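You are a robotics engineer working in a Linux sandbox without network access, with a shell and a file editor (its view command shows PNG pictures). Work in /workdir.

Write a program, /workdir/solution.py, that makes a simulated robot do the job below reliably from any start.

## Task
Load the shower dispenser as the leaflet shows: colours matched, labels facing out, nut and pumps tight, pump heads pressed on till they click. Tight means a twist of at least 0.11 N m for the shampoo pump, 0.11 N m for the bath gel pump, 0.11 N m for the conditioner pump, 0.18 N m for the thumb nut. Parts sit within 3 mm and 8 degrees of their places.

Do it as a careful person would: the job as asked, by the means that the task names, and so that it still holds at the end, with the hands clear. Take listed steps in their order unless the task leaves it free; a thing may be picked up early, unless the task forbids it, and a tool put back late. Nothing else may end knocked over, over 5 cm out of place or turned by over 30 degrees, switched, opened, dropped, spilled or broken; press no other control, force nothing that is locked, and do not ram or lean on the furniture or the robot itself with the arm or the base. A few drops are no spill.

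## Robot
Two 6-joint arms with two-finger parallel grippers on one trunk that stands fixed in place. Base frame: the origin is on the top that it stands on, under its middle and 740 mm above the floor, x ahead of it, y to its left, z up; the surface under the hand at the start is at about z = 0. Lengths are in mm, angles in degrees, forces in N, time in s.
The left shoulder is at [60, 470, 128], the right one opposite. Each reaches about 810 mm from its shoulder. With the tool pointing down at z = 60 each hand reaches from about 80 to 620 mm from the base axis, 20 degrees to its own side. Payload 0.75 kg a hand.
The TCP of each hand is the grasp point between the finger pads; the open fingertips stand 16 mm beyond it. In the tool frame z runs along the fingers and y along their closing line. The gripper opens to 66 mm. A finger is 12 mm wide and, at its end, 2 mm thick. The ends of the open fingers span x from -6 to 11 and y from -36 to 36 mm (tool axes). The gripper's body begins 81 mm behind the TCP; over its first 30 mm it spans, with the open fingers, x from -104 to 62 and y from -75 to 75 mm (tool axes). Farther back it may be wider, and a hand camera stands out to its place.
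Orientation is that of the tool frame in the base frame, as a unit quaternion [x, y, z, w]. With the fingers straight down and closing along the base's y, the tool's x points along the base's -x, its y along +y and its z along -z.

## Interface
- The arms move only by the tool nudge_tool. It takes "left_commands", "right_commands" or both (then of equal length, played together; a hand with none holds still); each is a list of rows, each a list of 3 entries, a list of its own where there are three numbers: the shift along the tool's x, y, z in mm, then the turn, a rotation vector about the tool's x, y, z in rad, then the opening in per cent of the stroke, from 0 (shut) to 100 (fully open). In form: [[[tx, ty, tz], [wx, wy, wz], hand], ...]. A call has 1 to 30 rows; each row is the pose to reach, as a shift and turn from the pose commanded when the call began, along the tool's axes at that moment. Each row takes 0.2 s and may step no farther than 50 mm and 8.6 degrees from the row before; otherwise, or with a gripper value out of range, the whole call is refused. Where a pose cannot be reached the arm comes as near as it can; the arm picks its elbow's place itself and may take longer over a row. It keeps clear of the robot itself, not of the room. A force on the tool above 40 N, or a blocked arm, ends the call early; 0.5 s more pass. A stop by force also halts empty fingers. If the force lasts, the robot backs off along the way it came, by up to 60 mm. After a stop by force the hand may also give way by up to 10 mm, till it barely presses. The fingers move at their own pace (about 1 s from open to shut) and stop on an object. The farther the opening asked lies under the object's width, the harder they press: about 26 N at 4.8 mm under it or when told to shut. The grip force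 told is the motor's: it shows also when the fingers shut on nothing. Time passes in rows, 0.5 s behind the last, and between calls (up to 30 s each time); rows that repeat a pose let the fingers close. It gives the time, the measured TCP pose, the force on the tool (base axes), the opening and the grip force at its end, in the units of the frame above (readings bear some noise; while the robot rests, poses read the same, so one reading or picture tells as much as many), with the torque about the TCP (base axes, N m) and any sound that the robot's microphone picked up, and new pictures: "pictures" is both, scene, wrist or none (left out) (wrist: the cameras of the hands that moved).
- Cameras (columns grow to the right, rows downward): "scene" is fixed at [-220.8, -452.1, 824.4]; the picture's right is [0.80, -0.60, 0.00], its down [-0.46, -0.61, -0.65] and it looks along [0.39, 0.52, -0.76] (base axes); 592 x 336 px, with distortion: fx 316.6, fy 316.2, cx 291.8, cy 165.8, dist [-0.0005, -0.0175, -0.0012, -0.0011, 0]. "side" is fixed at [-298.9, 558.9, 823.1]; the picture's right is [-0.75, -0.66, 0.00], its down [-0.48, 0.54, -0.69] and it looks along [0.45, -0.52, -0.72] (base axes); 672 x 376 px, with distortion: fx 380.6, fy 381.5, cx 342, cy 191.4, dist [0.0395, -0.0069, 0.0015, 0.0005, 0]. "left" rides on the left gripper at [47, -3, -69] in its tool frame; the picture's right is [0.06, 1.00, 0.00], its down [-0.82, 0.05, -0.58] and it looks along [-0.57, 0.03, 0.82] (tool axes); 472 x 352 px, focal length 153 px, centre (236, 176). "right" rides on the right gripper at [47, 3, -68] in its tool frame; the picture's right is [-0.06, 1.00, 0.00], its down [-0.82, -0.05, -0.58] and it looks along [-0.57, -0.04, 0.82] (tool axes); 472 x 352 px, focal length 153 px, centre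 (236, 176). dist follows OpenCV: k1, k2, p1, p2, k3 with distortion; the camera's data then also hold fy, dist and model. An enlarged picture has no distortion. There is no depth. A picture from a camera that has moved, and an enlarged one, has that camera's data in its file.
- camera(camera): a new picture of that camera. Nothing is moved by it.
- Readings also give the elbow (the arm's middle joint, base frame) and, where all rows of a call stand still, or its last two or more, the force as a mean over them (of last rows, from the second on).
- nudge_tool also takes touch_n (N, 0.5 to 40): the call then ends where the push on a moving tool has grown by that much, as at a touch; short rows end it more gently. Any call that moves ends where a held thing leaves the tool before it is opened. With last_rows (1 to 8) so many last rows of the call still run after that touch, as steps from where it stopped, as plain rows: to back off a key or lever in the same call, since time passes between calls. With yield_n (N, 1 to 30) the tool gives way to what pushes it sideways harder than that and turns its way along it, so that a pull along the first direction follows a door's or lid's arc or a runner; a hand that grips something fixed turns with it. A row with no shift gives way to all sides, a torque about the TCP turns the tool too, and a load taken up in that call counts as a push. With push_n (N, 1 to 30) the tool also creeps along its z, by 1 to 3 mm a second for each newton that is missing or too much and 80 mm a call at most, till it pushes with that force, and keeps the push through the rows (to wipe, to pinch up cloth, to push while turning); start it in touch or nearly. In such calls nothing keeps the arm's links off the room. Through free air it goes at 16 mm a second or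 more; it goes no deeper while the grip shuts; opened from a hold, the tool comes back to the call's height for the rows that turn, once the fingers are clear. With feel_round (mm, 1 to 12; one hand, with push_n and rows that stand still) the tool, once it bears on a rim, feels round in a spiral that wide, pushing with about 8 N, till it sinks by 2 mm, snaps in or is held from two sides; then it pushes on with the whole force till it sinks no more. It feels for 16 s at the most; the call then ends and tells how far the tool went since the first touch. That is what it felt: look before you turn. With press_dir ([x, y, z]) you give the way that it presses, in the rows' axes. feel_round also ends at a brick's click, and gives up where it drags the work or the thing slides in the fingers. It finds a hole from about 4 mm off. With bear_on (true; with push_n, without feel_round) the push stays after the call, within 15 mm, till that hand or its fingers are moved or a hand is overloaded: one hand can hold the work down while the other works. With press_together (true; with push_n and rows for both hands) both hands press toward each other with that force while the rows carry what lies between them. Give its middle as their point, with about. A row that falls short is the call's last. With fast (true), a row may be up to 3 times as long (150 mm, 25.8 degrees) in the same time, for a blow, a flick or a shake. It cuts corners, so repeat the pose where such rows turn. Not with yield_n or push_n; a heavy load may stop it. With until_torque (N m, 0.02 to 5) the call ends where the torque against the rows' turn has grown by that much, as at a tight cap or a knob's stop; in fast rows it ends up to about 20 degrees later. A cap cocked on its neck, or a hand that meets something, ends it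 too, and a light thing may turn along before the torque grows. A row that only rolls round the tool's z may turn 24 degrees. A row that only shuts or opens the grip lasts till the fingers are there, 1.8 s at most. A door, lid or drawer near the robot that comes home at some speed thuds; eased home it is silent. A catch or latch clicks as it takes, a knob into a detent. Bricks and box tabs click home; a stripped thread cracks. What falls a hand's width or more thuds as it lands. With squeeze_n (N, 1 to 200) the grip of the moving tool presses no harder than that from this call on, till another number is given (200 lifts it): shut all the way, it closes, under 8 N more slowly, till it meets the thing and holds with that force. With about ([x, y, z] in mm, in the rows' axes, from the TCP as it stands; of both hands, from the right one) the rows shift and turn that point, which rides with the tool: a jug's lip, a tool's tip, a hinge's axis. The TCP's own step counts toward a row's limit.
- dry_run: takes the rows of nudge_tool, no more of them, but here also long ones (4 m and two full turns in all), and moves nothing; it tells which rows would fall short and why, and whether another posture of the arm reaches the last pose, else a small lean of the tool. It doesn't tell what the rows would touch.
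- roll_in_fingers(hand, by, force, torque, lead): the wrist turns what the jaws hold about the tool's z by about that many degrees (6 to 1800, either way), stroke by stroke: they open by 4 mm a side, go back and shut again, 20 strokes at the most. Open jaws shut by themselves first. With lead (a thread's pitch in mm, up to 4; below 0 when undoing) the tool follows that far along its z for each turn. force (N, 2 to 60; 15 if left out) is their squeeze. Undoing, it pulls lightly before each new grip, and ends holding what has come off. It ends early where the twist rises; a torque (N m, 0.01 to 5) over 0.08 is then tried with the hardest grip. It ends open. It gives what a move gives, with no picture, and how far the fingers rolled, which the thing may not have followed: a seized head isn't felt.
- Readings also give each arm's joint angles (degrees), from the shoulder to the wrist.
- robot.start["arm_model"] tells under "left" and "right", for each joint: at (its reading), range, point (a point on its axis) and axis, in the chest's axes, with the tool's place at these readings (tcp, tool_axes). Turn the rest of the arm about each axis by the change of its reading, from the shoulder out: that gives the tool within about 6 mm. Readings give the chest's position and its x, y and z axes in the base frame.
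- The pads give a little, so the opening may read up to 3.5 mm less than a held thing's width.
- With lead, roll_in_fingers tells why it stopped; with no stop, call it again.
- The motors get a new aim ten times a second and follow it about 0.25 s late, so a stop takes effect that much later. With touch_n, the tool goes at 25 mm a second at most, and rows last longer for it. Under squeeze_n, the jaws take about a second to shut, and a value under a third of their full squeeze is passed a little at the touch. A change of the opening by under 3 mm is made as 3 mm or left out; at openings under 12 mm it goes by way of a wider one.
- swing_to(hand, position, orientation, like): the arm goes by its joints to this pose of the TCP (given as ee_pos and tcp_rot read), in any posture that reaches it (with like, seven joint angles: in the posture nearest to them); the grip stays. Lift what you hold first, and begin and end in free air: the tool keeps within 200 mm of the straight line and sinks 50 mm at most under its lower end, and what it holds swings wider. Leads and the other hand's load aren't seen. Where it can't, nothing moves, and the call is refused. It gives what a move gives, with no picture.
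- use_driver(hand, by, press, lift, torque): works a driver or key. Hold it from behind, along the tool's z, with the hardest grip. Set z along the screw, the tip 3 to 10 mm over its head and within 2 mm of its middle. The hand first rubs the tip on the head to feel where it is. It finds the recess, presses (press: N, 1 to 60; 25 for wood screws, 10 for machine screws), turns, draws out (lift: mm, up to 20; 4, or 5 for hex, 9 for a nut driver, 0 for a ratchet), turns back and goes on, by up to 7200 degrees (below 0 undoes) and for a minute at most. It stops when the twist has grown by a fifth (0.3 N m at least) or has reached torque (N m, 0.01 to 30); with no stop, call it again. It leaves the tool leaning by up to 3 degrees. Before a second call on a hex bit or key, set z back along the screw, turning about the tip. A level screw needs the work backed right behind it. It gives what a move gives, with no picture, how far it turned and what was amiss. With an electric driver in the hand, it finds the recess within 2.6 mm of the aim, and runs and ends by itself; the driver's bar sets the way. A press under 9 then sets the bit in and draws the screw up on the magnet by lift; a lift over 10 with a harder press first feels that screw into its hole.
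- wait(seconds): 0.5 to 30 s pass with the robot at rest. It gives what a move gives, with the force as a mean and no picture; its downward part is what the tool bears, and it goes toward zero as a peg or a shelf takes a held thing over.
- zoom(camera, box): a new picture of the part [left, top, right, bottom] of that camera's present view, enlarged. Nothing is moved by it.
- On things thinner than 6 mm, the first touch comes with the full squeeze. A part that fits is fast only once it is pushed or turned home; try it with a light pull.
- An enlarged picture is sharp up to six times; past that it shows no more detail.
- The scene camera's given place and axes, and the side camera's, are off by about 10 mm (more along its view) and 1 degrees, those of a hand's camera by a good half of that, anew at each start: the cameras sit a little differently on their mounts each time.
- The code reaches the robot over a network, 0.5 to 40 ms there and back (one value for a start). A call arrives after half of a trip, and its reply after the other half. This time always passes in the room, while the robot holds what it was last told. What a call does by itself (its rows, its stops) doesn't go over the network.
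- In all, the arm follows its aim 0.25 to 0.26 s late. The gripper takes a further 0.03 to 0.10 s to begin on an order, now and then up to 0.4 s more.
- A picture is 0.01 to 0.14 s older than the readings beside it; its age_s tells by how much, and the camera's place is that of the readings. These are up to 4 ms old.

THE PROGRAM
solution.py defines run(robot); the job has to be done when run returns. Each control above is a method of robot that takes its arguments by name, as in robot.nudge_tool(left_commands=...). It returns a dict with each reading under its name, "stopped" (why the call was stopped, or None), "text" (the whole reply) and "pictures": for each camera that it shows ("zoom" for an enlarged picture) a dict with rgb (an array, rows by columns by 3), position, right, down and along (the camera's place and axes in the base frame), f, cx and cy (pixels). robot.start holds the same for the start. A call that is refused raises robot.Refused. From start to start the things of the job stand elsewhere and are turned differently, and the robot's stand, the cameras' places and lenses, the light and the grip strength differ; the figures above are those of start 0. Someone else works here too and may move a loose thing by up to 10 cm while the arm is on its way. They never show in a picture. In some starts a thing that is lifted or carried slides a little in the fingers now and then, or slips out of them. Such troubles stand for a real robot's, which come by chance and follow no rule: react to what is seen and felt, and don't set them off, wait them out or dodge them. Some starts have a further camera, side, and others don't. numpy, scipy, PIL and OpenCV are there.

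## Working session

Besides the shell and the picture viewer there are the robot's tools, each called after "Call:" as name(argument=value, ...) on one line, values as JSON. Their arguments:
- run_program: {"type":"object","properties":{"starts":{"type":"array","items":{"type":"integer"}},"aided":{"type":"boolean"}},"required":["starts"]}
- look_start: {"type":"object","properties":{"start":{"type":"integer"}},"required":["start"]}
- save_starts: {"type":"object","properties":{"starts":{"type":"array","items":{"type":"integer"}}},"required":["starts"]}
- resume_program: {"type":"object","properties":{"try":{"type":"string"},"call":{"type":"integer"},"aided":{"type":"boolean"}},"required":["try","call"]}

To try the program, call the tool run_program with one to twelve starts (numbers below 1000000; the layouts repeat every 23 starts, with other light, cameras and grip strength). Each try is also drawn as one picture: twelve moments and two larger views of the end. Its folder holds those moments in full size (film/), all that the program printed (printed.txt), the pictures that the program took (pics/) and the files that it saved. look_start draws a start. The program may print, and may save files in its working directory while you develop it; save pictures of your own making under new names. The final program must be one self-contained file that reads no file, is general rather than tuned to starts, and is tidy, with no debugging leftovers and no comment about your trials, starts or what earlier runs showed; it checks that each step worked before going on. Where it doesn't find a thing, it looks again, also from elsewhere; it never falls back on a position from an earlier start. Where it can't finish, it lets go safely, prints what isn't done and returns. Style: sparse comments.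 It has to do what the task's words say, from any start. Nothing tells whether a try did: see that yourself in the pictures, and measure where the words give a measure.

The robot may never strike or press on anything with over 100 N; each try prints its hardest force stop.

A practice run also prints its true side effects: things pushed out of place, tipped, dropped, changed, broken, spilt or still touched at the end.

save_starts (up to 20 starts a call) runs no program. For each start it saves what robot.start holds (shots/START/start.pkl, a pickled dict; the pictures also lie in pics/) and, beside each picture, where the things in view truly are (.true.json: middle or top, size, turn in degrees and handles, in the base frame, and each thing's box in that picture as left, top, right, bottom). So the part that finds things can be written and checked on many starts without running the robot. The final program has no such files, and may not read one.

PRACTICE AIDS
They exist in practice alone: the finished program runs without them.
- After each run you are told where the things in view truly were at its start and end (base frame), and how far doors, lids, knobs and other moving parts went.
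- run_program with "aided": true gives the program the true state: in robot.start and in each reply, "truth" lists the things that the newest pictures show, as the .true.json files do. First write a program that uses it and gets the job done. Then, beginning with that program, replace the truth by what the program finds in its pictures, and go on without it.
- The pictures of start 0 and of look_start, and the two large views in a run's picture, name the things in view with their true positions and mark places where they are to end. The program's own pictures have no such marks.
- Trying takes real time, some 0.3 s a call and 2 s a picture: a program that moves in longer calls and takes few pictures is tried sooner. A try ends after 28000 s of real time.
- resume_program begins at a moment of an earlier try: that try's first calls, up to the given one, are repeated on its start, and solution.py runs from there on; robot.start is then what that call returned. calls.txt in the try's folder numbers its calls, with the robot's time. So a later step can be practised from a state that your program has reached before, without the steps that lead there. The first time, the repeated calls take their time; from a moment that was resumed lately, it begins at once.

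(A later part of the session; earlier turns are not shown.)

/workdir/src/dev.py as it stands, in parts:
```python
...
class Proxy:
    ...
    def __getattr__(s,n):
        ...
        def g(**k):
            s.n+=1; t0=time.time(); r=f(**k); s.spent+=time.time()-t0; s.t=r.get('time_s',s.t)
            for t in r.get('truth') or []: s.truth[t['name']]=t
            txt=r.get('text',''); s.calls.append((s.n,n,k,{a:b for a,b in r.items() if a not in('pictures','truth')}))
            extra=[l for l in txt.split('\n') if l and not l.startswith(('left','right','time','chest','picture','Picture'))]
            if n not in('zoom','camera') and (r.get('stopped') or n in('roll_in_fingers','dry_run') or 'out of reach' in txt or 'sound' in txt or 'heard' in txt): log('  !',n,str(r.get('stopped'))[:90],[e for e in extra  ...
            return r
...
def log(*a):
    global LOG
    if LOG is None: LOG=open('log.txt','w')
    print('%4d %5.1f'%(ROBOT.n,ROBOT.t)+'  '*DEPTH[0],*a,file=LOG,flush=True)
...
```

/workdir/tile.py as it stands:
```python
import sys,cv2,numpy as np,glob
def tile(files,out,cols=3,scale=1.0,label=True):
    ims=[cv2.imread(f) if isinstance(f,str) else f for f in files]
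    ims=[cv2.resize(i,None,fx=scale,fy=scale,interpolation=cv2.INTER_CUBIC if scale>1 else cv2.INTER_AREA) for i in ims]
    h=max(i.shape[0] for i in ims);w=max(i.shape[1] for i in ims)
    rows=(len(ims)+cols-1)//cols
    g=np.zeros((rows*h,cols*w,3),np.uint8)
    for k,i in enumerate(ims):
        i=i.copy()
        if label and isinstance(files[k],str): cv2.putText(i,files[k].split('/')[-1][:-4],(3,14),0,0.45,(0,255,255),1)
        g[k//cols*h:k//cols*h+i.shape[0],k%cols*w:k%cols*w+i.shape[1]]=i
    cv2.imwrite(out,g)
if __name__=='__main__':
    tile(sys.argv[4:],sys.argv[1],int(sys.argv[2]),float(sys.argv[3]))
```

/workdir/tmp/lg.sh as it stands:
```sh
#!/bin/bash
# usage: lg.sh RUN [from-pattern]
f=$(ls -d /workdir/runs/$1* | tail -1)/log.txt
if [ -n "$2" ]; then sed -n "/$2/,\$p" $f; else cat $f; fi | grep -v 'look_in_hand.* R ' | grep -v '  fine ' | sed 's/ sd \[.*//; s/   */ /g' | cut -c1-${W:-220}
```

Call:
run_program(starts=[5,11,2,9], aided=true)

```text
start 5: the program ran to its end; ended at 884 s after 988 calls; force stops 0; side effects: none; picture: runs/029_start5/film.png
truly, at the start (base frame, mm): square shampoo bottle middle [285.0, 351.0, 63.0], turned -50.0 degrees; square bath gel bottle middle [190.0, 245.0, 63.0], turned -75.0 degrees; square conditioner bottle middle [199.0, 399.0, 63.0], turned -47.0 degrees; locking yoke middle [62.0, 183.0, 3.0], turned -88.0 degrees; thumb nut middle [11.0, -143.0, 8.0], turned -107.0 degrees; shampoo pump middle [220.0, -282.0, 79.0], turned -90.0 degrees; bath gel pump middle [220.0, -158.0, 79.0], turned -90.0 degrees; conditioner pump middle [220.0, -220.0, 79.0], turned -90.0 degrees; shampoo pump head middle [135.0, -214.0, 11.0], turned -60.0 degrees; bath gel pump head middle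 [45.0, -199.0, 11.0], turned -68.0 degrees; conditioner pump head middle [90.0, -84.0, 11.0], turned -58.0 degrees; leaflet middle [429.0, -74.0, 133.0], turned -73.0 degrees
truly, at the end (base frame, mm): square shampoo bottle middle [160.0, 110.0, 71.0], turned -90.0 degrees; square bath gel bottle middle [161.0, 49.0, 71.0], turned -91.0 degrees; square conditioner bottle middle [160.0, -10.0, 71.0], turned -91.0 degrees; locking yoke middle [183.0, 50.0, 116.0], turned -90.0 degrees; thumb nut middle [212.0, 50.0, 126.0], turned -2.0 degrees; shampoo pump middle [160.0, 110.0, 85.0], turned -132.0 degrees; bath gel pump middle [161.0, 49.0, 85.0], turned -171.0 degrees; conditioner pump middle [160.0, -10.0, 85.0], turned -151.0 degrees; shampoo pump head middle [150.0, 110.0, 153.0], turned -90.0 degrees; bath gel pump head middle [150.0, 49.0, 152.0], turned -90.0 degrees; conditioner pump head middle [150.0, -10.0, 152.0], turned -90.0 degrees
ok real 970 in calls 914 16:39:05

start 11: the program ran to its end; ended at 891 s after 1051 calls; force stops 0; side effects: none; picture: runs/029_start11/film.png
truly, at the start (base frame, mm): square shampoo bottle middle [320.0, 107.0, 63.0], turned -66.0 degrees; square bath gel bottle middle [354.0, -1.0, 63.0], turned -65.0 degrees; square conditioner bottle middle [197.0, 278.0, 63.0], turned -55.0 degrees; locking yoke middle [77.0, 168.0, 16.0], turned -92.0 degrees; thumb nut middle [-3.0, -98.0, 8.0], turned -114.0 degrees; shampoo pump middle [220.0, -382.0, 79.0], turned -90.0 degrees; bath gel pump middle [220.0, -258.0, 79.0], turned -90.0 degrees; conditioner pump middle [220.0, -320.0, 79.0], turned -90.0 degrees; shampoo pump head middle [-9.0, -255.0, 11.0], turned -52.0 degrees; bath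 gel pump head middle [90.0, -319.0, 11.0], turned -60.0 degrees; conditioner pump head middle [158.0, -274.0, 11.0], turned -89.0 degrees
truly, at the end (base frame, mm): square shampoo bottle middle [160.0, 10.0, 71.0], turned -92.0 degrees; square bath gel bottle middle [160.0, -51.0, 71.0], turned -91.0 degrees; square conditioner bottle middle [160.0, -110.0, 71.0], turned -89.0 degrees; locking yoke middle [181.0, -51.0, 116.0], turned -90.0 degrees; thumb nut middle [212.0, -50.0, 126.0], turned -109.0 degrees; shampoo pump middle [160.0, 10.0, 85.0], turned -127.0 degrees; bath gel pump middle [160.0, -51.0, 85.0], turned -132.0 degrees; conditioner pump middle [160.0, -110.0, 85.0], turned -130.0 degrees; shampoo pump head middle [149.0, 10.0, 152.0], turned -91.0 degrees; bath gel pump head middle [149.0, -51.0, 152.0], turned -91.0 degrees; conditioner pump head middle [149.0, -110.0, 152.0], turned -90.0 degrees
ok real 1047 in calls 990 16:39:05

start 2: the program ran to its end; ended at 1534 s after 7909 calls; force stops 0; side effects: none; picture: runs/029_start2/film.png
truly, at the start (base frame, mm): square shampoo bottle middle [246.0, 212.0, 63.0], turned -74.0 degrees; square bath gel bottle middle [287.0, -3.0, 63.0], turned -66.0 degrees; square conditioner bottle middle [166.0, 327.0, 63.0], turned -100.0 degrees; locking yoke middle [5.0, 183.0, 13.0], turned -99.0 degrees; thumb nut middle [-4.0, -245.0, 8.0], turned -60.0 degrees; shampoo pump middle [220.0, -382.0, 79.0], turned -90.0 degrees; bath gel pump middle [220.0, -258.0, 79.0], turned -90.0 degrees; conditioner pump middle [220.0, -320.0, 79.0], turned -90.0 degrees; shampoo pump head middle [9.0, -192.0, 11.0], turned -96.0 degrees; bath gel pump head middle [91.0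, -352.0, 11.0], turned -92.0 degrees; conditioner pump head middle [-10.0, -108.0, 11.0], turned -88.0 degrees
truly, at the end (base frame, mm): square shampoo bottle middle [159.0, 11.0, 71.0], turned -90.0 degrees; square bath gel bottle middle [160.0, -50.0, 71.0], turned -92.0 degrees; square conditioner bottle middle [160.0, -111.0, 71.0], turned -90.0 degrees; locking yoke middle [182.0, -50.0, 116.0], turned -90.0 degrees; thumb nut middle [212.0, -50.0, 126.0], turned 44.0 degrees; shampoo pump middle [159.0, 11.0, 85.0], turned -120.0 degrees; bath gel pump middle [160.0, -50.0, 85.0], turned -141.0 degrees; conditioner pump middle [160.0, -111.0, 85.0], turned -137.0 degrees; shampoo pump head middle [149.0, 10.0, 152.0], turned -89.0 degrees; bath gel pump head middle [91.0, -352.0, 11.0], turned -92.0 degrees; conditioner pump head middle [-10.0, -108.0, 11.0], turned -88.0 degrees
the nut does not go in; trying again
the nut does not go in; trying again
the nut does not go in; trying again
the shampoo pump is not tight; trying again
no hand can bring the bath gel head to its place; trying again
no hand can bring the bath gel head to its place; trying again
no hand can bring the bath gel head to its place; trying again
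no hand can bring the bath gel head to its place; trying again
no hand can bring the bath gel head to its place; trying again
no hand can bring the bath gel head to its place; trying again
no hand can bring the bath gel head to its place; trying again
no hand can bring the bath gel head to its place; trying again
: r=f(self,*a,**k)
           ~^^^^^^^^^^^^^
  File "/workdir/src/job.py", line 460, in do
    raise Trouble(f'the {part.name} could not be fitted')
arm.Trouble: the bath gel head could not be fitted
 real 2489 in calls 2157 16:39:05

start 9: the program ran to its end; ended at 291 s after 391 calls; force stops 0; side effects: none; picture: runs/029_start9/film.png
truly, at the start (base frame, mm): square shampoo bottle middle [244.0, 281.0, 63.0], turned -104.0 degrees; square bath gel bottle middle [271.0, 191.0, 63.0], turned -98.0 degrees; square conditioner bottle middle [176.0, 387.0, 63.0], turned -57.0 degrees; locking yoke middle [106.0, 265.0, 13.0], turned -89.0 degrees; thumb nut middle [23.0, -94.0, 8.0], turned -68.0 degrees; shampoo pump middle [220.0, -332.0, 79.0], turned -90.0 degrees; bath gel pump middle [220.0, -208.0, 79.0], turned -90.0 degrees; conditioner pump middle [220.0, -270.0, 79.0], turned -90.0 degrees; shampoo pump head middle [74.0, -260.0, 11.0], turned -83.0 degrees; bath gel pump head middle [-27.0, -329.0, 11.0], turned -89.0 degrees; conditioner pump head middle [23.0, -151.0, 11.0], turned -81.0 degrees; leaflet middle [429.0, 1.0, 133.0], turned -95.0 degrees
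truly, at the end (base frame, mm): square shampoo bottle middle [160.0, 60.0, 71.0], turned -90.0 degrees; square bath gel bottle middle [160.0, 1.0, 71.0], turned -90.0 degrees; square conditioner bottle middle [161.0, -59.0, 71.0], turned -90.0 degrees; locking yoke middle [183.0, 1.0, 116.0], turned -90.0 degrees; thumb nut middle [-35.0, -115.0, 8.0], turned -85.0 degrees; shampoo pump middle [220.0, -332.0, 79.0], turned -90.0 degrees; bath gel pump middle [220.0, -208.0, 79.0], turned -90.0 degrees; conditioner pump middle [220.0, -270.0, 79.0], turned -90.0 degrees; shampoo pump head middle [74.0, -260.0, 11.0], turned -83.0 degrees; bath gel pump head middle [-27.0, -329.0, 11.0], turned -89.0 degrees; conditioner pump head middle [23.0, -151.0, 11.0], turned -81.0 degrees; leaflet middle [429.0, 1.0, 133.0], turned -95.0 degrees
the right arm was stopped: stopped in row 5 (right hand): the held thing left the tool; the commanded pose is now the measured one; trying again
the nut is not where it was; trying again
there is no free way; trying again
there is no free way; trying again
there is no free way; trying again
there is no free way; trying again
there is no free way; trying again
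there is no free way; trying again
 g
    try: r=f(self,*a,**k)
           ~^^^^^^^^^^^^^
  File "/workdir/src/job.py", line 460, in do
    raise Trouble(f'the {part.name} could not be fitted')
arm.Trouble: the nut could not be fitted
 real 360 in calls 332 16:39:10
```

View /workdir/runs/029_start5/film.png

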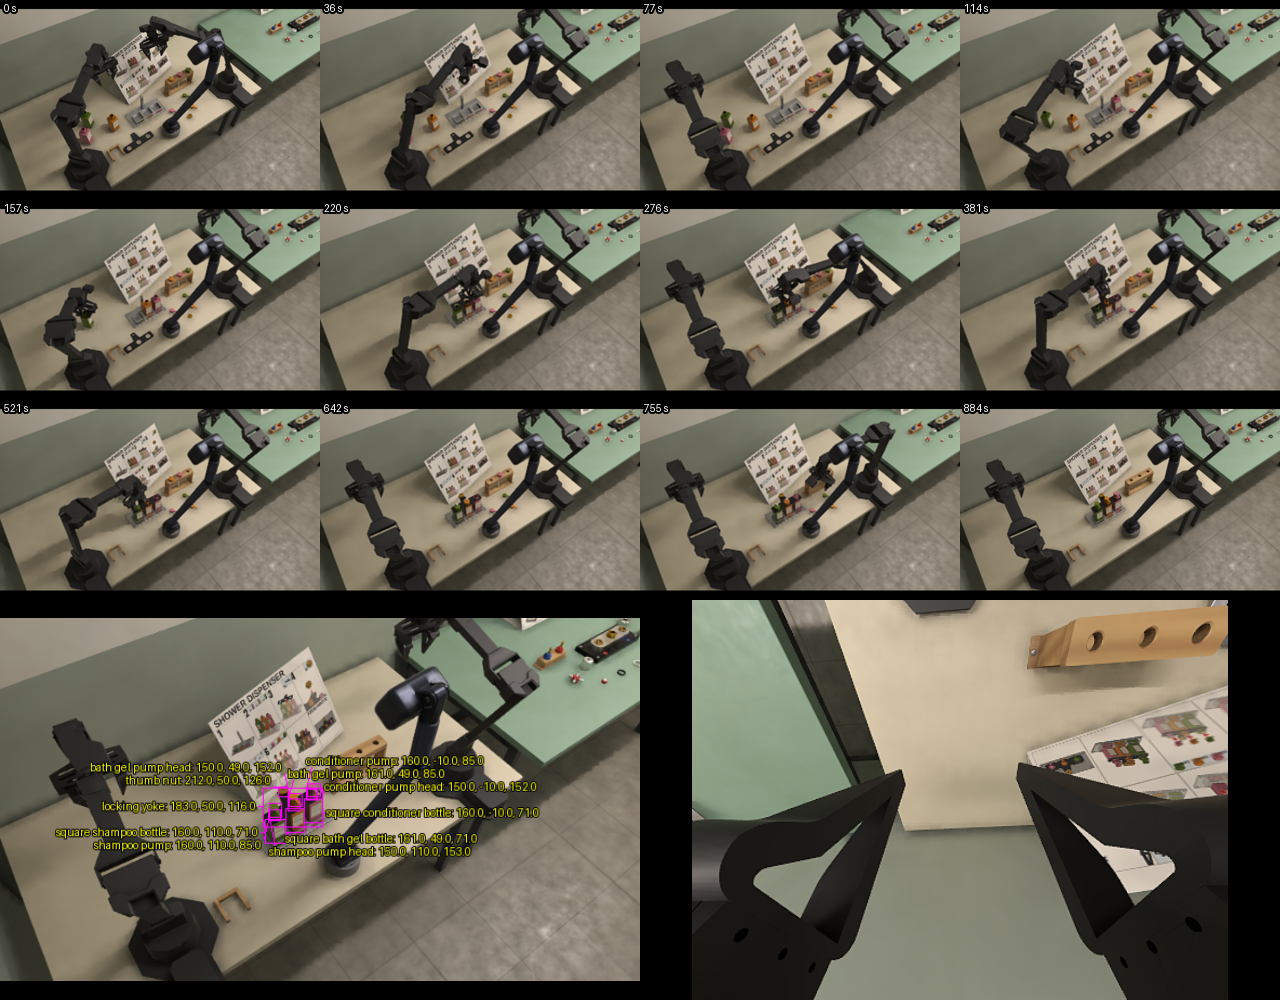

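```bash
cd /workdir; sed -i "s/or n in('roll_in_fingers','dry_run')/or (n=='dry_run' and 'short' in txt)/" src/dev.py; cat > tmp/sum.sh <<'E'
#!/bin/bash
# sum.sh RUN pattern
grep -E "${2:-note measure|> recover|  ! nudge|< holds|< press}" $(ls -d /workdir/runs/$1* | tail -1)/log.txt | sed 's/ F \[[^]]*\]//; s/   */ /g' | cut -c1-${W:-170}
E
chmod +x tmp/sum.sh; for s in 5 11; do echo == $s; tmp/sum.sh 029_start$s 'note measure|> recover|< holds|< press|note stroke 0|note bear' | sed -n '5,$p' | awk '/note bear/{b=b" "$5":"$7"/"$9; next} {if(b)print "   bear"b; b=""; print}' ; done
```

```text
== 5
 379 286.9 note measure 0.74 [ 0.89 -0.39 5.7 ] [-0.36 -0.27 0. ] tq 0.08 tw 0.04 [212.0, 50.0, 132.0] [124.0, 139.0] 107.0 0
 452 394.4 note stroke 0.0 2163.73 tq -0.16 tw 0.00 [212.0, 50.0, 126.0] [118.0, 133.0] 92.0 0
   bear -85.81:0.09/0.08 -81.81:0.2/0.22 -77.81:0.25/0.30 -73.81:0.29/0.30
 461 401.4 < holds True
 469 407.1 note measure 0.62 [ 0.31 -0.12 0.46] [ 1.02 -0.84 -0.01] tq -0.04 tw 0.04 [212.0, 50.0, 126.0] [118.0, 133.0] 87.0 0
 540 457.7 note measure 0.82 [-0.08 -0.44 9.94] [-0.09 0.32 0. ] tq -0.02 tw 0.01 [161.0, 111.0, 95.0] [26.0, 164.0] 26.0 0
 581 516.4 note stroke 0.0 1156.35 tq -0.23 tw 0.00 [161.0, 110.0, 85.0] [16.0, 154.0] -43.0 0
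   bear -86.02:0.29/0.26 -82.02:0.28/0.22
 588 523.6 < holds True
 596 528.5 note measure 0.89 [ 0.03 -1.21 0.44] [ 0.2 0.16 -0. ] tq -0.11 tw -0.01 [161.0, 110.0, 85.0] [16.0, 154.0] -43.0 0
 650 568.0 note measure 0.85 [ 0.09 0.2 10.29] [0.07 0.21 0. ] tq 0.06 tw 0.00 [161.0, 50.0, 95.0] [26.0, 164.0] 6.0 0
 689 625.1 note stroke 0.0 1164.33 tq -0.28 tw 0.00 [161.0, 50.0, 85.0] [16.0, 154.0] -81.0 0
   bear -86.01:0.4/0.43 -82.01:0.38/0.43
 696 632.5 < holds True
 704 637.2 note measure 0.87 [ 0.14 -0.64 0.71] [ 0.16 0.04 -0. ] tq -0.14 tw -0.04 [161.0, 50.0, 85.0] [16.0, 154.0] -81.0 0
 760 678.2 note measure 0.78 [ 0.2 -0.29 9.8 ] [ 0.11 0.18 -0. ] tq 0.17 tw 0.04 [160.0, -10.0, 95.0] [26.0, 164.0] 23.0 0
 799 733.9 note stroke 0.0 1173.62 tq 0.03 tw -0.00 [160.0, -10.0, 85.0] [16.0, 154.0] -53.0 0
   bear -85.96:0.13/0.12 -81.96:0.22/0.27 -77.96:0.35/0.37
 807 742.0 < holds True
 815 750.2 note measure 0.83 [0.32 0.58 0.12] [-0.01 0.69 0. ] tq 0.04 tw 0.02 [160.0, -10.0, 85.0] [16.0, 154.0] -61.0 0
 863 788.1 < press True
 872 798.3 note measure 0.73 [-0.13 -0.04 0.17] [-1.32 2.07 -0.06] tq -0.01 tw 0.04
 916 827.7 < press True
 925 833.6 note measure 0.66 [ 0.03 -0.04 -0.31] [-0.15 0.79 0.24] tq -0.02 tw -0.00
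 977 869.2 < press True
 986 878.7 note measure 0.62 [-0.14 -0.08 -0.18] [-0.13 1.11 0.01] tq 0.17 tw 0.01
== 11
 357 261.4 note measure 0.66 [ 1.28 -0.82 5.33] [ 1.77 -1.88 -0.01] tq 0.0 tw 0.06 [212.0, -50.0, 132.0] [124.0, 139.0] 0.0 0
 424 357.7 note stroke 0.0 2164.4 tq -0.22 tw -0.00 [212.0, -50.0, 126.0] [118.0, 133.0] -15.0 0
   bear -85.8:0.2/0.17 -81.8:0.16/0.17 -77.8:0.29/0.27 -73.8:0.31/0.34
 433 364.5 < holds True
 441 370.8 note measure 0.59 [ 0.66 -0.68 -0.23] [0.96 0.05 0. ] tq 0.05 tw 0.01 [212.0, -50.0, 126.0] [118.0, 133.0] -19.0 0
 507 415.6 note measure 0.8 [-0.53 -1.23 10.34] [ 0.22 0.16 -0. ] tq 0.14 tw 0.04 [159.0, 9.0, 95.0] [26.0, 164.0] 38.0 0
 549 471.0 note stroke 0.0 1148.32 tq -0.43 tw -0.00 [160.0, 10.0, 85.0] [16.0, 154.0] -38.0 0
   bear -85.87:0.28/0.30 -81.87:0.26/0.25
 556 478.0 < holds True
 564 486.4 note measure 0.89 [ 0.66 -0.76 0.35] [0.26 0.49 0. ] tq 0.1 tw 0.01 [160.0, 10.0, 85.0] [16.0, 154.0] -38.0 0
 622 525.7 note measure 0.83 [-0.19 -0.35 10.16] [ 0.3 0.11 -0. ] tq -0.12 tw 0.03 [160.0, -51.0, 95.0] [26.0, 164.0] 27.0 0
 655 570.5 note stroke 0.0 897.13 tq -0.01 tw -0.00 [160.0, -50.0, 87.0] [18.0, 156.0] 212.0 0
   bear -85.99:0.01/0.03 -81.99:0.05/0.03 -77.99:0.04/0.08 -73.99:0.33/0.36 -69.99:0.63/0.69 -83.93:0.21/0.28 -79.93:0.11/0.10 -75.93:0.09/0.06 -71.93:0.13/0.12 -67.93:0.07/0.07 -63.93:0.1/0.08 -59.93:0.03/0.05 -55.93:0.02/0.02 -51.93:0.06/0.05 -47.93:0.02/0.07 -43.93:0.04/0.08 -39.93:0.01/0.05
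 681 591.7 < holds False
 687 600.6 note stroke 0.0 1140.36 tq 0.01 tw -0.00 [160.0, -50.0, 85.0] [16.0, 154.0] -29.0 0
   bear -85.97:0.13/0.11 -81.97:0.17/0.17 -77.97:0.28/0.27 -73.97:0.36/0.38
 696 608.7 < holds True
 704 616.9 note measure 0.9 [ 0.25 -0.46 0.57] [0.24 0.35 0. ] tq 0.15 tw 0.04 [160.0, -51.0, 85.0] [16.0, 154.0] -43.0 0
 753 649.4 note measure 0.81 [-0.07 -0.87 9.69] [ 0.41 0.23 -0. ] tq 0.16 tw 0.02 [160.0, -111.0, 95.0] [26.0, 164.0] 30.0 0
 785 691.0 note stroke 0.0 897.01 tq 0.0 tw -0.00 [160.0, -110.0, 87.0] [18.0, 156.0] 213.0 0
   bear -86.01:0.02/0.11 -82.01:0.06/0.09 -78.01:0.06/0.11 -74.01:0.42/0.51 -70.01:0.55/0.63 -82.57:0.06/0.07 -78.57:0.1/0.10 -74.57:0.1/0.09 -70.57:0.1/0.08 -66.57:0.08/0.10 -62.57:0.09/0.11 -58.57:0.09/0.13 -54.57:0.06/0.11 -50.57:0.04/0.11 -46.57:0.03/0.07 -42.57:0.11/0.12 -38.57:0.02/0.08
 811 712.8 < holds False
 817 719.1 note stroke 0.0 938.55 tq -0.06 tw -0.00 [160.0, -110.0, 87.0] [18.0, 156.0] 179.0 0
   bear -86.18:0.13/0.16 -82.18:0.36/0.41 -78.18:0.59/0.57 -90.28:0.08/0.09 -86.28:0.1/0.08 -82.28:0.06/0.11 -78.28:0.09/0.13 -74.28:0.03/0.03 -70.28:0.07/0.10 -66.28:-0.01/0.08 -62.28:0.07/0.08 -58.28:0.02/0.09 -54.28:0.04/0.04 -50.28:0.05/0.12 -46.28:0.07/0.12
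 841 737.6 < holds False
 847 745.7 note stroke 0.0 1160.9 tq -0.38 tw -0.00 [160.0, -110.0, 85.0] [16.0, 154.0] -41.0 0
   bear -85.39:0.2/0.22 -81.39:0.26/0.30
 854 752.1 < holds True
 862 760.1 note measure 0.85 [ 0.38 -0.15 0.16] [0.42 0.51 0. ] tq 0.12 tw 0.03 [160.0, -110.0, 85.0] [16.0, 154.0] -41.0 0
 917 798.2 < press True
 926 804.6 note measure 0.67 [-0.65 -0.08 0.78] [ 1.3 -0.43 -0.38] tq 0.08 tw 0.01
 992 844.7 < press True
1001 851.3 note measure 0.62 [-0.38 -0.03 0.45] [ 1.12 0.11 -0.83] tq -0.1 tw 0.01
1040 880.9 < press True
1049 887.0 note measure 0.57 [ 0.09 -0.16 -0.43] [ 0.6 -0.74 -0.2 ] tq 0.15 tw 0.04
```

```bash
cd /workdir; W=200 tmp/lg.sh 029_start2 '> load nut' | grep -v 'dry_run\|settle\|< go\|set_opening' | head -90
```

```text
 297 238.9 > load nut
 297 238.9 > bring nut
 297 238.9 > inspect nut
 302 248.7 fit#103 look brass R 0.93 n304 [0.2 -0.3 2.6 | 0.2 0.0 -0.8]
 303 248.7 fit#104 look brass 0.94 n305 [0.0 -0.0 0.4 | 0.0 -0.0 -0.8]
 305 248.7 < plan_to_seat (5.6, right, T([-2.1 1.2 18. ] y-30 l180), T([0. 0. 0.] y30 l0))
 307 248.7 < plan_to_seat (5.6, right, T([-2.1 1.2 18. ] y-30 l180), T([0. 0. 0.] y30 l0))
 307 248.7 > take right nut T([-2.1 1.2 18. ] y-30 l180)
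 310 252.5 fit#105 look brass 0.76 n347 [0.9 -0.1 0.3 | 0.2 0.0 0.2]
 312 253.3 fit#106 look brass 0.79 n378 [0.3 -0.5 -1.8 | -0.1 -0.1 -0.1]
 315 255.0 fit#107 look brass 0.71 n443 [0.5 1.0 0.8 | 0.2 -0.0 0.3]
 324 261.4 fit#108 look_in_hand brass 0.73 n357 [-0.1 0.1 -0.9 | -1.5 -0.0 0.1]
 326 265.4 > line_up right (10, 3)
 329 265.4 fit#110 look_in_hand brass 0.63 n675 [-0.2 0.0 0.0 | 0.2 0.1 -0.0]
 329 265.4 fit#112 home None 0.81 n1020 [-2.4 0.7 0.1 | -0.2 -1.1 -0.1]
 329 265.4 < home miss [-3.1 1.2 -37.4 | -0.2 -1.2 0.1] hold T([ 1.7 0.1 18.1] y-30 l178) op 25.2
 338 270.3 fit#113 look_in_hand brass 0.64 n705 [0.0 0.0 0.0 | 0.1 -0.1 0.0]
 338 270.3 fit#115 home None 0.85 n956 [0.1 -0.9 -0.3 | 0.2 -0.1 -0.2]
 338 270.3 < home miss [0.1 -0.6 -20.1 | 0.8 -0.2 0.1] hold T([ 1.8 0.1 18.1] y-30 l178) op 25.2
 346 274.3 fit#116 look_in_hand brass 0.64 n747 [0.1 0.0 0.2 | 0.0 -0.0 0.1]
 346 274.3 fit#118 home None 0.85 n917 [-0.2 1.0 -0.1 | -0.3 -0.1 0.1]
 346 274.3 < home miss [-0.2 1.4 -12.6 | -0.6 0.2 -0.0] hold T([ 1.9 0. 17.9] y-30 l178) op 25.2
 357 280.4 fit#119 look_in_hand brass 0.66 n748 [-0.0 -0.0 -0.0 | 0.1 -0.0 0.1]
 357 280.4 fit#121 home None 0.86 n920 [0.2 -0.2 0.1 | 0.0 0.0 0.0]
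 357 280.4 < home miss [0.4 -0.3 -12.7 | -1.3 0.2 -0.0] hold T([ 1.8 0. 17.9] y-30 l178) op 25.2
 357 280.4 > slide_in right T([202.8 -45.2 136.3] y-0 l180)
 358 281.6 note slide_in 7.35 12.67 tq -0.05 tw 0.03 F [-3.8, -13.0, 4.9] [209.0, -49.0, 137.0] [129.0, 144.0] 105.0 1
 358 281.6 < slide_in False
 359 282.4 > line_up right (3)
 362 282.4 fit#122 look_in_hand brass 0.64 n721 [-0.0 0.0 -0.0 | -0.1 -0.0 -0.0]
 362 282.4 fit#124 home None 0.87 n930 [-0.1 0.1 1.0 | -0.0 0.1 0.0]
 362 282.4 < home miss [0.7 0.0 -16.0 | 0.2 0.2 -0.1] hold T([ 1.8 0. 17.9] y-30 l178) op 25.2
 368 284.9 fit#125 look_in_hand brass 0.68 n748 [-0.1 -0.0 -0.2 | 0.1 0.4 0.1]
 368 284.9 fit#127 home None 0.84 n936 [-0.1 -0.0 -0.7 | 0.0 -0.1 0.0]
 368 284.9 < home miss [0.5 -0.1 -13.4 | 0.8 -0.5 0.1] hold T([ 1.6 0. 18.1] y-30 l179) op 25.2
 368 284.9 > slide_in right T([202.6 -45.1 136.8] y-0 l180)
 369 286.2 note slide_in 7.35 12.01 tq -0.03 tw -0.01 F [3.6, 9.9, 7.7] [209.0, -49.0, 137.0] [129.0, 144.0] 105.0 1
 369 286.2 < slide_in False
 370 287.1 > line_up right (3)
 373 287.1 fit#128 look_in_hand brass 0.64 n714 [-0.0 -0.0 -0.0 | 0.0 -0.2 -0.0]
 373 287.1 fit#130 home None 0.88 n931 [0.4 -0.4 -0.1 | 0.3 0.0 -0.1]
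 373 287.1 < home miss [0.0 -0.9 -19.1 | -0.0 0.2 -0.1] hold T([ 1.7 0. 18.1] y-30 l179) op 25.2
 385 293.9 fit#131 look_in_hand brass 0.65 n749 [0.0 0.0 0.0 | 0.0 0.1 0.0]
 385 293.9 fit#133 home None 0.85 n924 [-0.1 0.5 -0.5 | -0.3 -0.1 0.1]
 385 293.9 < home miss [0.2 1.0 -13.7 | -0.1 -0.1 0.0] hold T([ 1.7 0. 18.1] y-30 l179) op 25.2
 391 296.4 fit#134 look_in_hand brass 0.65 n747 [0.1 -0.0 0.2 | -0.0 -0.3 0.0]
 391 296.4 fit#136 home None 0.88 n907 [-0.2 -0.6 0.3 | 0.2 0.0 -0.1]
 391 296.4 < home miss [-0.4 -1.0 -12.6 | -0.4 -1.3 -0.1] hold T([ 1.6 0. 18. ] y-30 l180) op 25.2
 398 299.6 fit#137 look_in_hand brass 0.67 n745 [-0.1 0.0 -0.1 | -0.2 -0.7 0.1]
 398 299.6 fit#139 home None 0.88 n907 [0.3 0.4 -0.2 | -0.2 0.0 0.2]
 398 299.6 < home miss [0.2 0.6 -12.5 | 0.2 -0.7 0.3] hold T([ 1.5 0. 18.1] y-30 l179) op 25.2
 398 299.6 > slide_in right T([202.5 -45.2 136.3] y-0 l178)
 399 300.9 note slide_in 7.35 12.16 tq -0.09 tw 0.01 F [1.0, 5.8, 12.1] [209.0, -49.0, 136.0] [128.0, 145.0] 105.0 3
 399 300.9 < slide_in False
 400 301.8 > line_up right (3)
 403 301.8 fit#140 look_in_hand brass 0.66 n751 [-0.1 0.0 0.0 | -0.1 -1.8 0.0]
 403 301.8 fit#142 home None 0.89 n930 [0.3 -0.5 -0.1 | 0.2 0.1 -0.1]
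 403 301.8 < home miss [0.3 -0.5 -16.8 | 0.3 0.1 0.0] hold T([ 1.5 0. 18. ] y-30 l179) op 25.2
 407 302.9 fit#143 look_in_hand brass 0.68 n745 [-0.1 -0.0 -0.1 | -0.1 -1.6 0.0]
 407 302.9 fit#145 home None 0.88 n903 [-0.2 -0.1 0.2 | 0.0 -0.0 -0.1]
 407 302.9 < home miss [-0.2 0.3 -12.7 | 0.4 1.7 -0.0] hold T([ 1.7 0. 18.1] y-30 l179) op 25.2
 411 304.0 fit#146 look_in_hand brass 0.65 n746 [0.1 -0.0 0.1 | -0.0 -0.6 0.1]
 411 304.0 fit#148 home None 0.87 n896 [-0.3 0.6 0.1 | -0.1 -0.1 0.1]
 411 304.0 < home miss [-0.6 0.6 -12.4 | -0.2 1.0 0.1] hold T([ 1.8 0. 17.9] y-30 l178) op 25.2
 420 308.8 fit#149 look_in_hand brass 0.65 n751 [-0.0 -0.0 0.0 | 0.1 -0.2 0.0]
 420 308.8 fit#151 home None 0.86 n916 [-0.2 0.3 0.0 | -0.1 -0.0 0.0]
 420 308.8 < home miss [-0.5 0.2 -14.3 | -0.6 0.6 -0.3] hold T([ 1.8 0. 17.9] y-30 l178) op 25.2
 420 308.8 > slide_in right T([202.5 -44.8 136.3] y-0 l179)
 421 310.1 note slide_in 7.35 12.53 tq 0.0 tw -0.00 F [-1.6, -2.5, 12.9] [209.0, -49.0, 137.0] [129.0, 144.0] 105.0 1
 421 310.1 < slide_in False
 422 310.8 > recover nut the nut does not go in
 424 312.6 > set_down right T([ -7. -242. 1.6] y-45 l0)
 427 316.7 fit#152 look_in_hand brass 0.74 n360 [-0.0 0.1 -0.1 | -0.4 0.2 0.0]
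 432 321.2 > let_go right
 435 323.9 > load nut
 435 323.9 > bring nut
 435 323.9 > inspect nut
 438 325.8 fit#154 look brass R 0.92 n306 [-1.6 -2.3 0.6 | 0.0 0.0 0.6]
 439 325.8 fit#155 look brass 0.92 n306 [0.1 -0.0 0.0 | 0.0 -0.0 0.2]
 441 325.8 < plan_to_seat (5.7, right, T([-2.4 0. 18. ] y-0 l180), T([0. 0. 0.] y0 l0))
 443 325.8 < plan_to_seat (5.7, right, T([-2.4 0. 18. ] y-0 l180), T([0. 0. 0.] y0 l0))
 443 325.8 > take right nut T([-2.4 0. 18. ] y-0 l180)
 446 330.3 fit#156 look brass 0.80 n351 [0.9 -0.3 0.2 | 0.1 0.0 -0.1]
 448 331.1 fit#157 look brass 0.78 n377 [0.2 0.1 -1.3 | -0.1 0.0 0.3]
 451 332.8 fit#158 look brass 0.71 n447 [-0.3 0.9 -0.0 | 0.0 -0.1 -0.3]
 457 337.0 fit#159 look_in_hand brass 0.73 n360 [0.3 -0.3 -0.0 | -1.0 -0.9 0.1]
 459 340.8 > line_up right (10, 3)
 462 340.8 fit#161 look_in_hand brass 0.62 n660 [-0.2 0.0 -0.1 | -0.0 0.3 0.1]
 462 340.8 fit#163 home None 0.82 n1012 [-2.4 0.9 -0.2 | -0.2 -1.2 -0.1]
 462 340.8 < home miss [-3.6 0.8 -37.3 | -0.2 -1.4 -0.1] hold T([ 3. 0.1 18.4] y0 l179) op 25.2
```

```bash
cd /workdir; tmp/sum.sh 029_start2 'note measure|slide_in [TF]|> recover|< holds' | head -48; cat tmp/fits.py; python tmp/fits.py 029_start2 119 121
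```

```text
 124 113.2 < slide_in True
 133 119.8 note measure 0.91 [-0.14 -0.95 0.33] [-0.61 -0.12 -0.53] tq -0.05 tw -0.00 [159.0, -110.0, 71.0] [8.0, 134.0] 0.0 0
 179 152.3 < slide_in True
 188 159.9 note measure 0.87 [ 0. -0.11 0.09] [-0.28 -0.2 -0.06] tq -0.16 tw -0.02 [159.0, -49.0, 71.0] [8.0, 134.0] 0.0 0
 229 184.6 < slide_in True
 238 191.9 note measure 0.93 [-0.09 0.13 0.27] [-0.3 -0.08 -0.13] tq 0.0 tw -0.03 [159.0, 11.0, 71.0] [8.0, 134.0] 0.0 0
 288 231.1 < slide_in True
 297 238.9 note measure 0.95 [-0.01 0.28 0.42] [ 0.08 0.24 -0.52] tq -0.14 tw -0.03 [182.0, -50.0, 116.0] [113.0, 118.0] 0.0 0
 358 281.6 < slide_in False
 369 286.2 < slide_in False
 399 300.9 < slide_in False
 421 310.1 < slide_in False
 422 310.8 > recover nut the nut does not go in
 478 347.6 < slide_in False
 492 352.7 < slide_in False
 505 359.1 < slide_in False
 515 362.9 < slide_in False
 516 363.6 > recover nut the nut does not go in
 570 402.5 < slide_in False
 581 407.3 < slide_in False
 594 411.7 < slide_in False
 610 420.1 < slide_in False
 611 420.8 > recover nut the nut does not go in
 679 466.8 < slide_in True
 688 474.9 note measure 0.66 [ 0.83 -0.55 5.77] [ 0.19 -0.36 -0. ] tq -0.01 tw 0.03 [212.0, -50.0, 132.0] [124.0, 139.0] 157.0 0
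 764 578.3 < holds True
 772 585.3 note measure 0.69 [ 0.48 -0.54 0.05] [ 0. -0.12 -0. ] tq 0.04 tw 0.04 [212.0, -50.0, 126.0] [118.0, 133.0] 133.0 0
 827 621.9 < slide_in True
 836 628.8 note measure 0.78 [ 0.03 -0.74 9.89] [0.25 0.32 0. ] tq -0.07 tw 0.01 [159.0, 10.0, 95.0] [26.0, 164.0] 40.0 0
 891 688.9 < holds False
 942 730.4 < holds False
 993 772.4 < holds False
1007 785.0 < holds True
1015 793.0 note measure 0.84 [ 0.86 -0.37 2.41] [ 0.28 0.44 -0. ] tq 0.1 tw 0.06 [160.0, 10.0, 87.0] [18.0, 156.0] 190.0 0
1015 793.0 > recover shampoo pump the shampoo pump is not tight
1023 797.2 note measure 0.83 [ 0.94 -0.4 2.34] [0.19 0.37 0.01] tq -0.05 tw 0.02 [160.0, 10.0, 87.0] [18.0, 156.0] 190.0 0
1068 833.3 < holds False
1098 857.8 < holds False
1111 873.0 < holds True
1119 881.0 note measure 0.8 [0.83 0.78 0.61] [ 0.11 0.51 -0. ] tq 0.2 tw -0.00 [160.0, 11.0, 85.0] [16.0, 154.0] -30.0 0
1177 917.1 < slide_in True
1186 923.8 note measure 0.82 [ 0.2 -0.49 10.1 ] [ 0.18 0.02 -0. ] tq 0.2 tw 0.01 [160.0, -50.0, 95.0] [26.0, 164.0] 23.0 0
1230 982.6 < holds True
1238 990.9 note measure 0.69 [0.81 0.17 0.54] [-0.21 0.31 0. ] tq 0.15 tw 0.04 [160.0, -50.0, 85.0] [16.0, 154.0] -51.0 0
1280 1017.2 < slide_in True
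1289 1023.8 note measure 0.68 [-1.07 0.29 10.09] [ 0.29 -0.26 0. ] tq 0.15 tw 0.00 [159.0, -111.0, 95.0] [26.0, 164.0] 36.0 0
1368 1105.7 < holds False
1383 1121.6 < holds True
import sys,cv2,numpy as np; sys.path[:0]=['.']
run=sys.argv[1]; ims=[]
for n in sys.argv[2:]:
    im=cv2.imread(f'runs/{run}/fits/{int(n):03d}.jpg')
    for k in range(0,im.shape[1],472):
        x=im[:,k:k+472].copy(); cv2.putText(x,n,(3,14),0,.5,(0,255,255),1); ims.append(x)
from tile import tile
tile(ims,'tmp/a.png',3)
```

View /workdir/tmp/a.png

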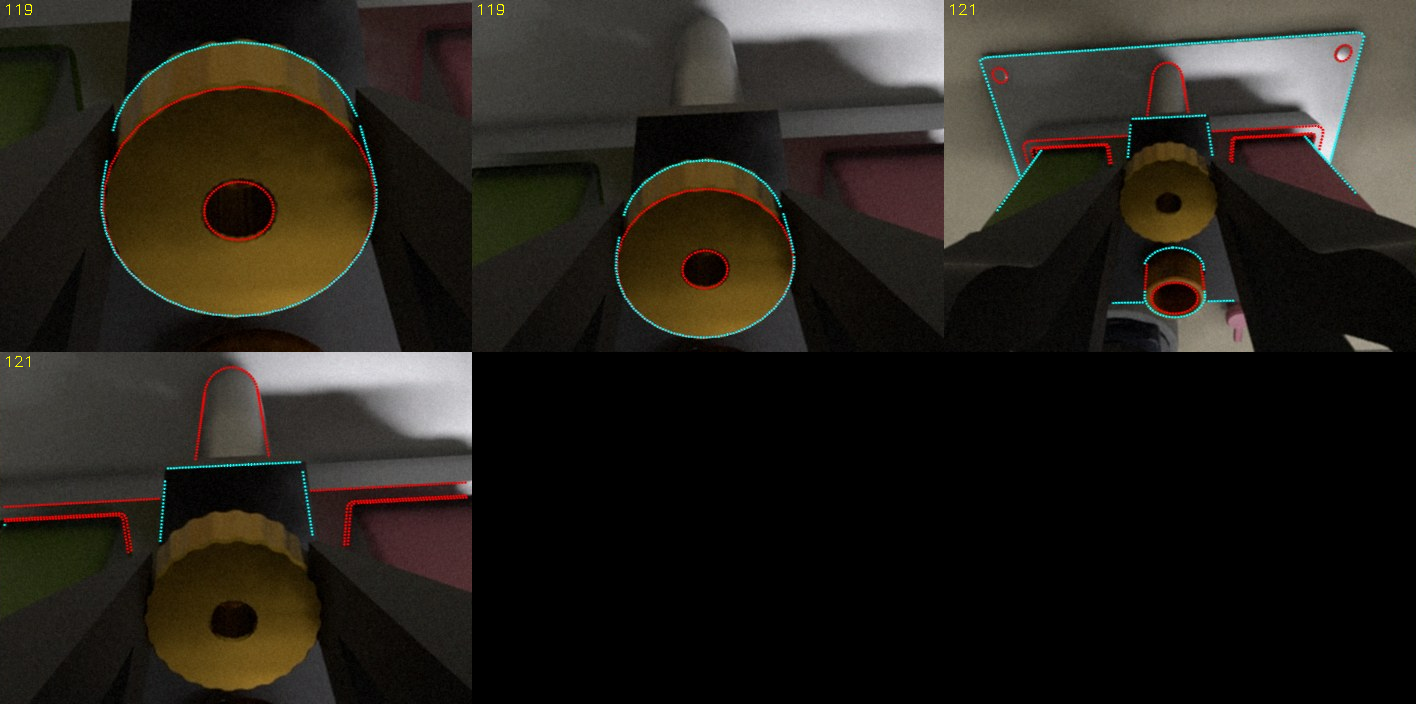

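```bash
cd /workdir; grep -n 'fit#10[0-2]\|fit#9[89]' runs/029_start2/log.txt | cut -c1-200; python tmp/fits.py 029_start2 112 115 100
```

```text
274: 284 227.0         fit#98 home None  0.91 n210 [-0.3 0.0 -0.4 | 0.0 0.0 0.1] sd [0.1 0.1 0.2 | 0.1 0.1 0.1]
286: 293 234.8         fit#99 view None  0.98 n592 [-0.4 0.0 0.4 | -0.2 -0.4 -0.2] sd [0.1 0.1 0.3 | 0.1 0.1 0.1]
288: 297 238.9         fit#100 view None  0.91 n1811 [0.2 1.1 -0.6 | -0.3 -0.3 -0.0] sd [0.1 0.1 0.2 | 0.1 0.1 0.1]
289: 297 238.9         fit#101 measure black  0.95 n546 [-0.0 0.3 0.4 | 0.1 0.2 -0.5] sd [0.1 0.1 0.1 | 0.2 0.3 0.1]
290: 297 238.9         fit#102 measure black R 0.95 n546 [-0.0 0.3 0.4 | 0.1 0.3 -0.5] sd [0.1 0.1 0.1 | 0.2 0.3 0.1]
```

View /workdir/tmp/a.png

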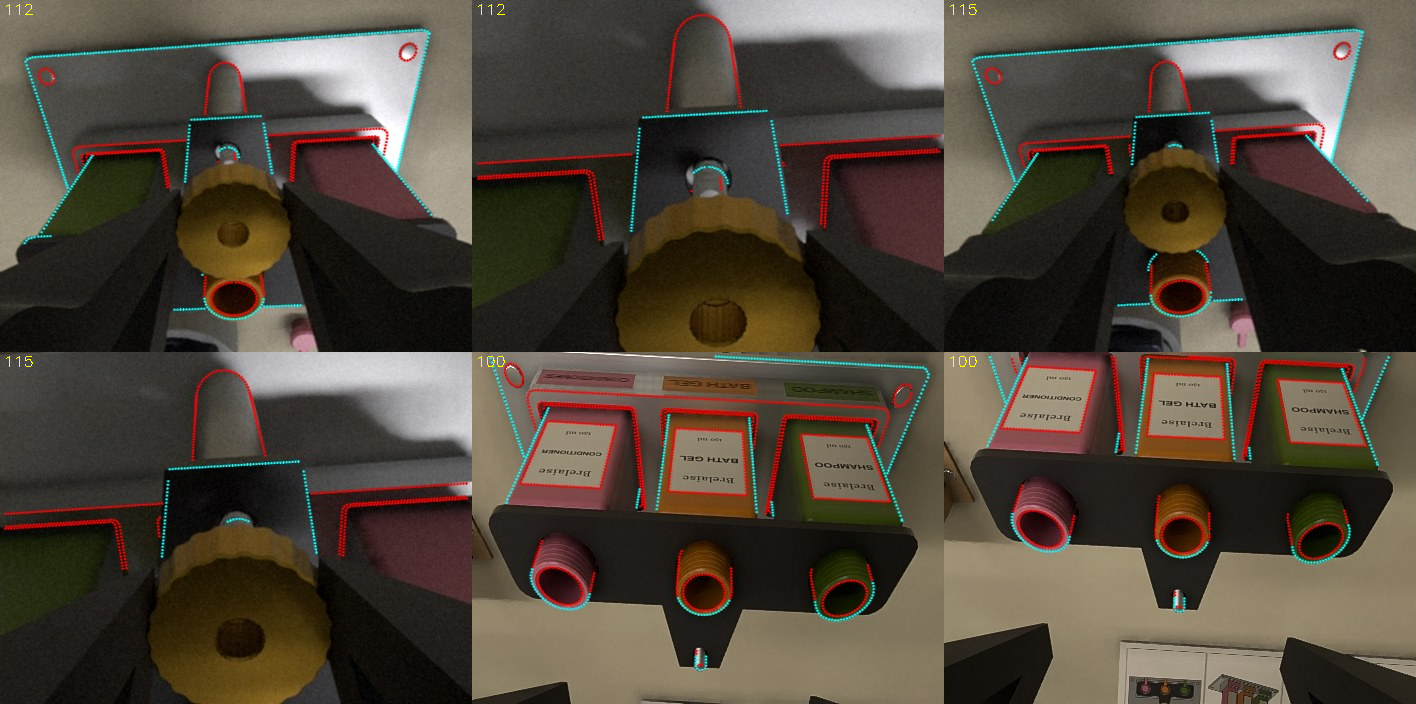

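```bash
cd /workdir; ls; ls src tmp | head -120; wc -l src/*.py; cat solution.py
```

```text
exp
pics
runs
shots
solution.py
src
start0
tile.py
tmp
src:
__pycache__
arm.py
calib.py
cell.py
dev.py
devlog.py
devvis.py
find.py
geo.py
job.py
kin.py
shapes.py
vis.py

tmp:
a.png
b.png
ba.py
base1.pkl
base1.py
base2.pkl
base2.py
cal1.py
calls.py
col.py
dry.py
dry2.pkl
dry3.py
dry4.py
fing1.py
fing2.py
fing3.py
fits.py
h.png
hand1.py
head2.py
joint.py
lay.py
lg.sh
lk.py
n.png
o1.txt
o2.txt
p.png
p1.txt
p2.txt
parts0.py
pole.py
pump2.py
pump3.py
refit.py
resp.py
scale.py
showlog.py
src_bak_1620
src_v1
stiff.py
strain.py
strain2.py
sub.py
sum.sh
t_base.py
t_cal.py
t_col.py
t_find.py
t_mask.py
t_plan.py
t_rest.py
t_way.py
tri.py
v1.py
var.py
wrap.py
y.png
zooms.py
  273 src/arm.py
  103 src/calib.py
  246 src/cell.py
  103 src/dev.py
   10 src/devlog.py
   41 src/devvis.py
   65 src/find.py
   94 src/geo.py
  472 src/job.py
   35 src/kin.py
   99 src/shapes.py
  334 src/vis.py
 1875 total
import sys; sys.path.insert(0,'/workdir/src')
import dev
from dev import *
dev.SAVE=1; dev.FINELOG=False
def run(robot):
    main(robot)
```

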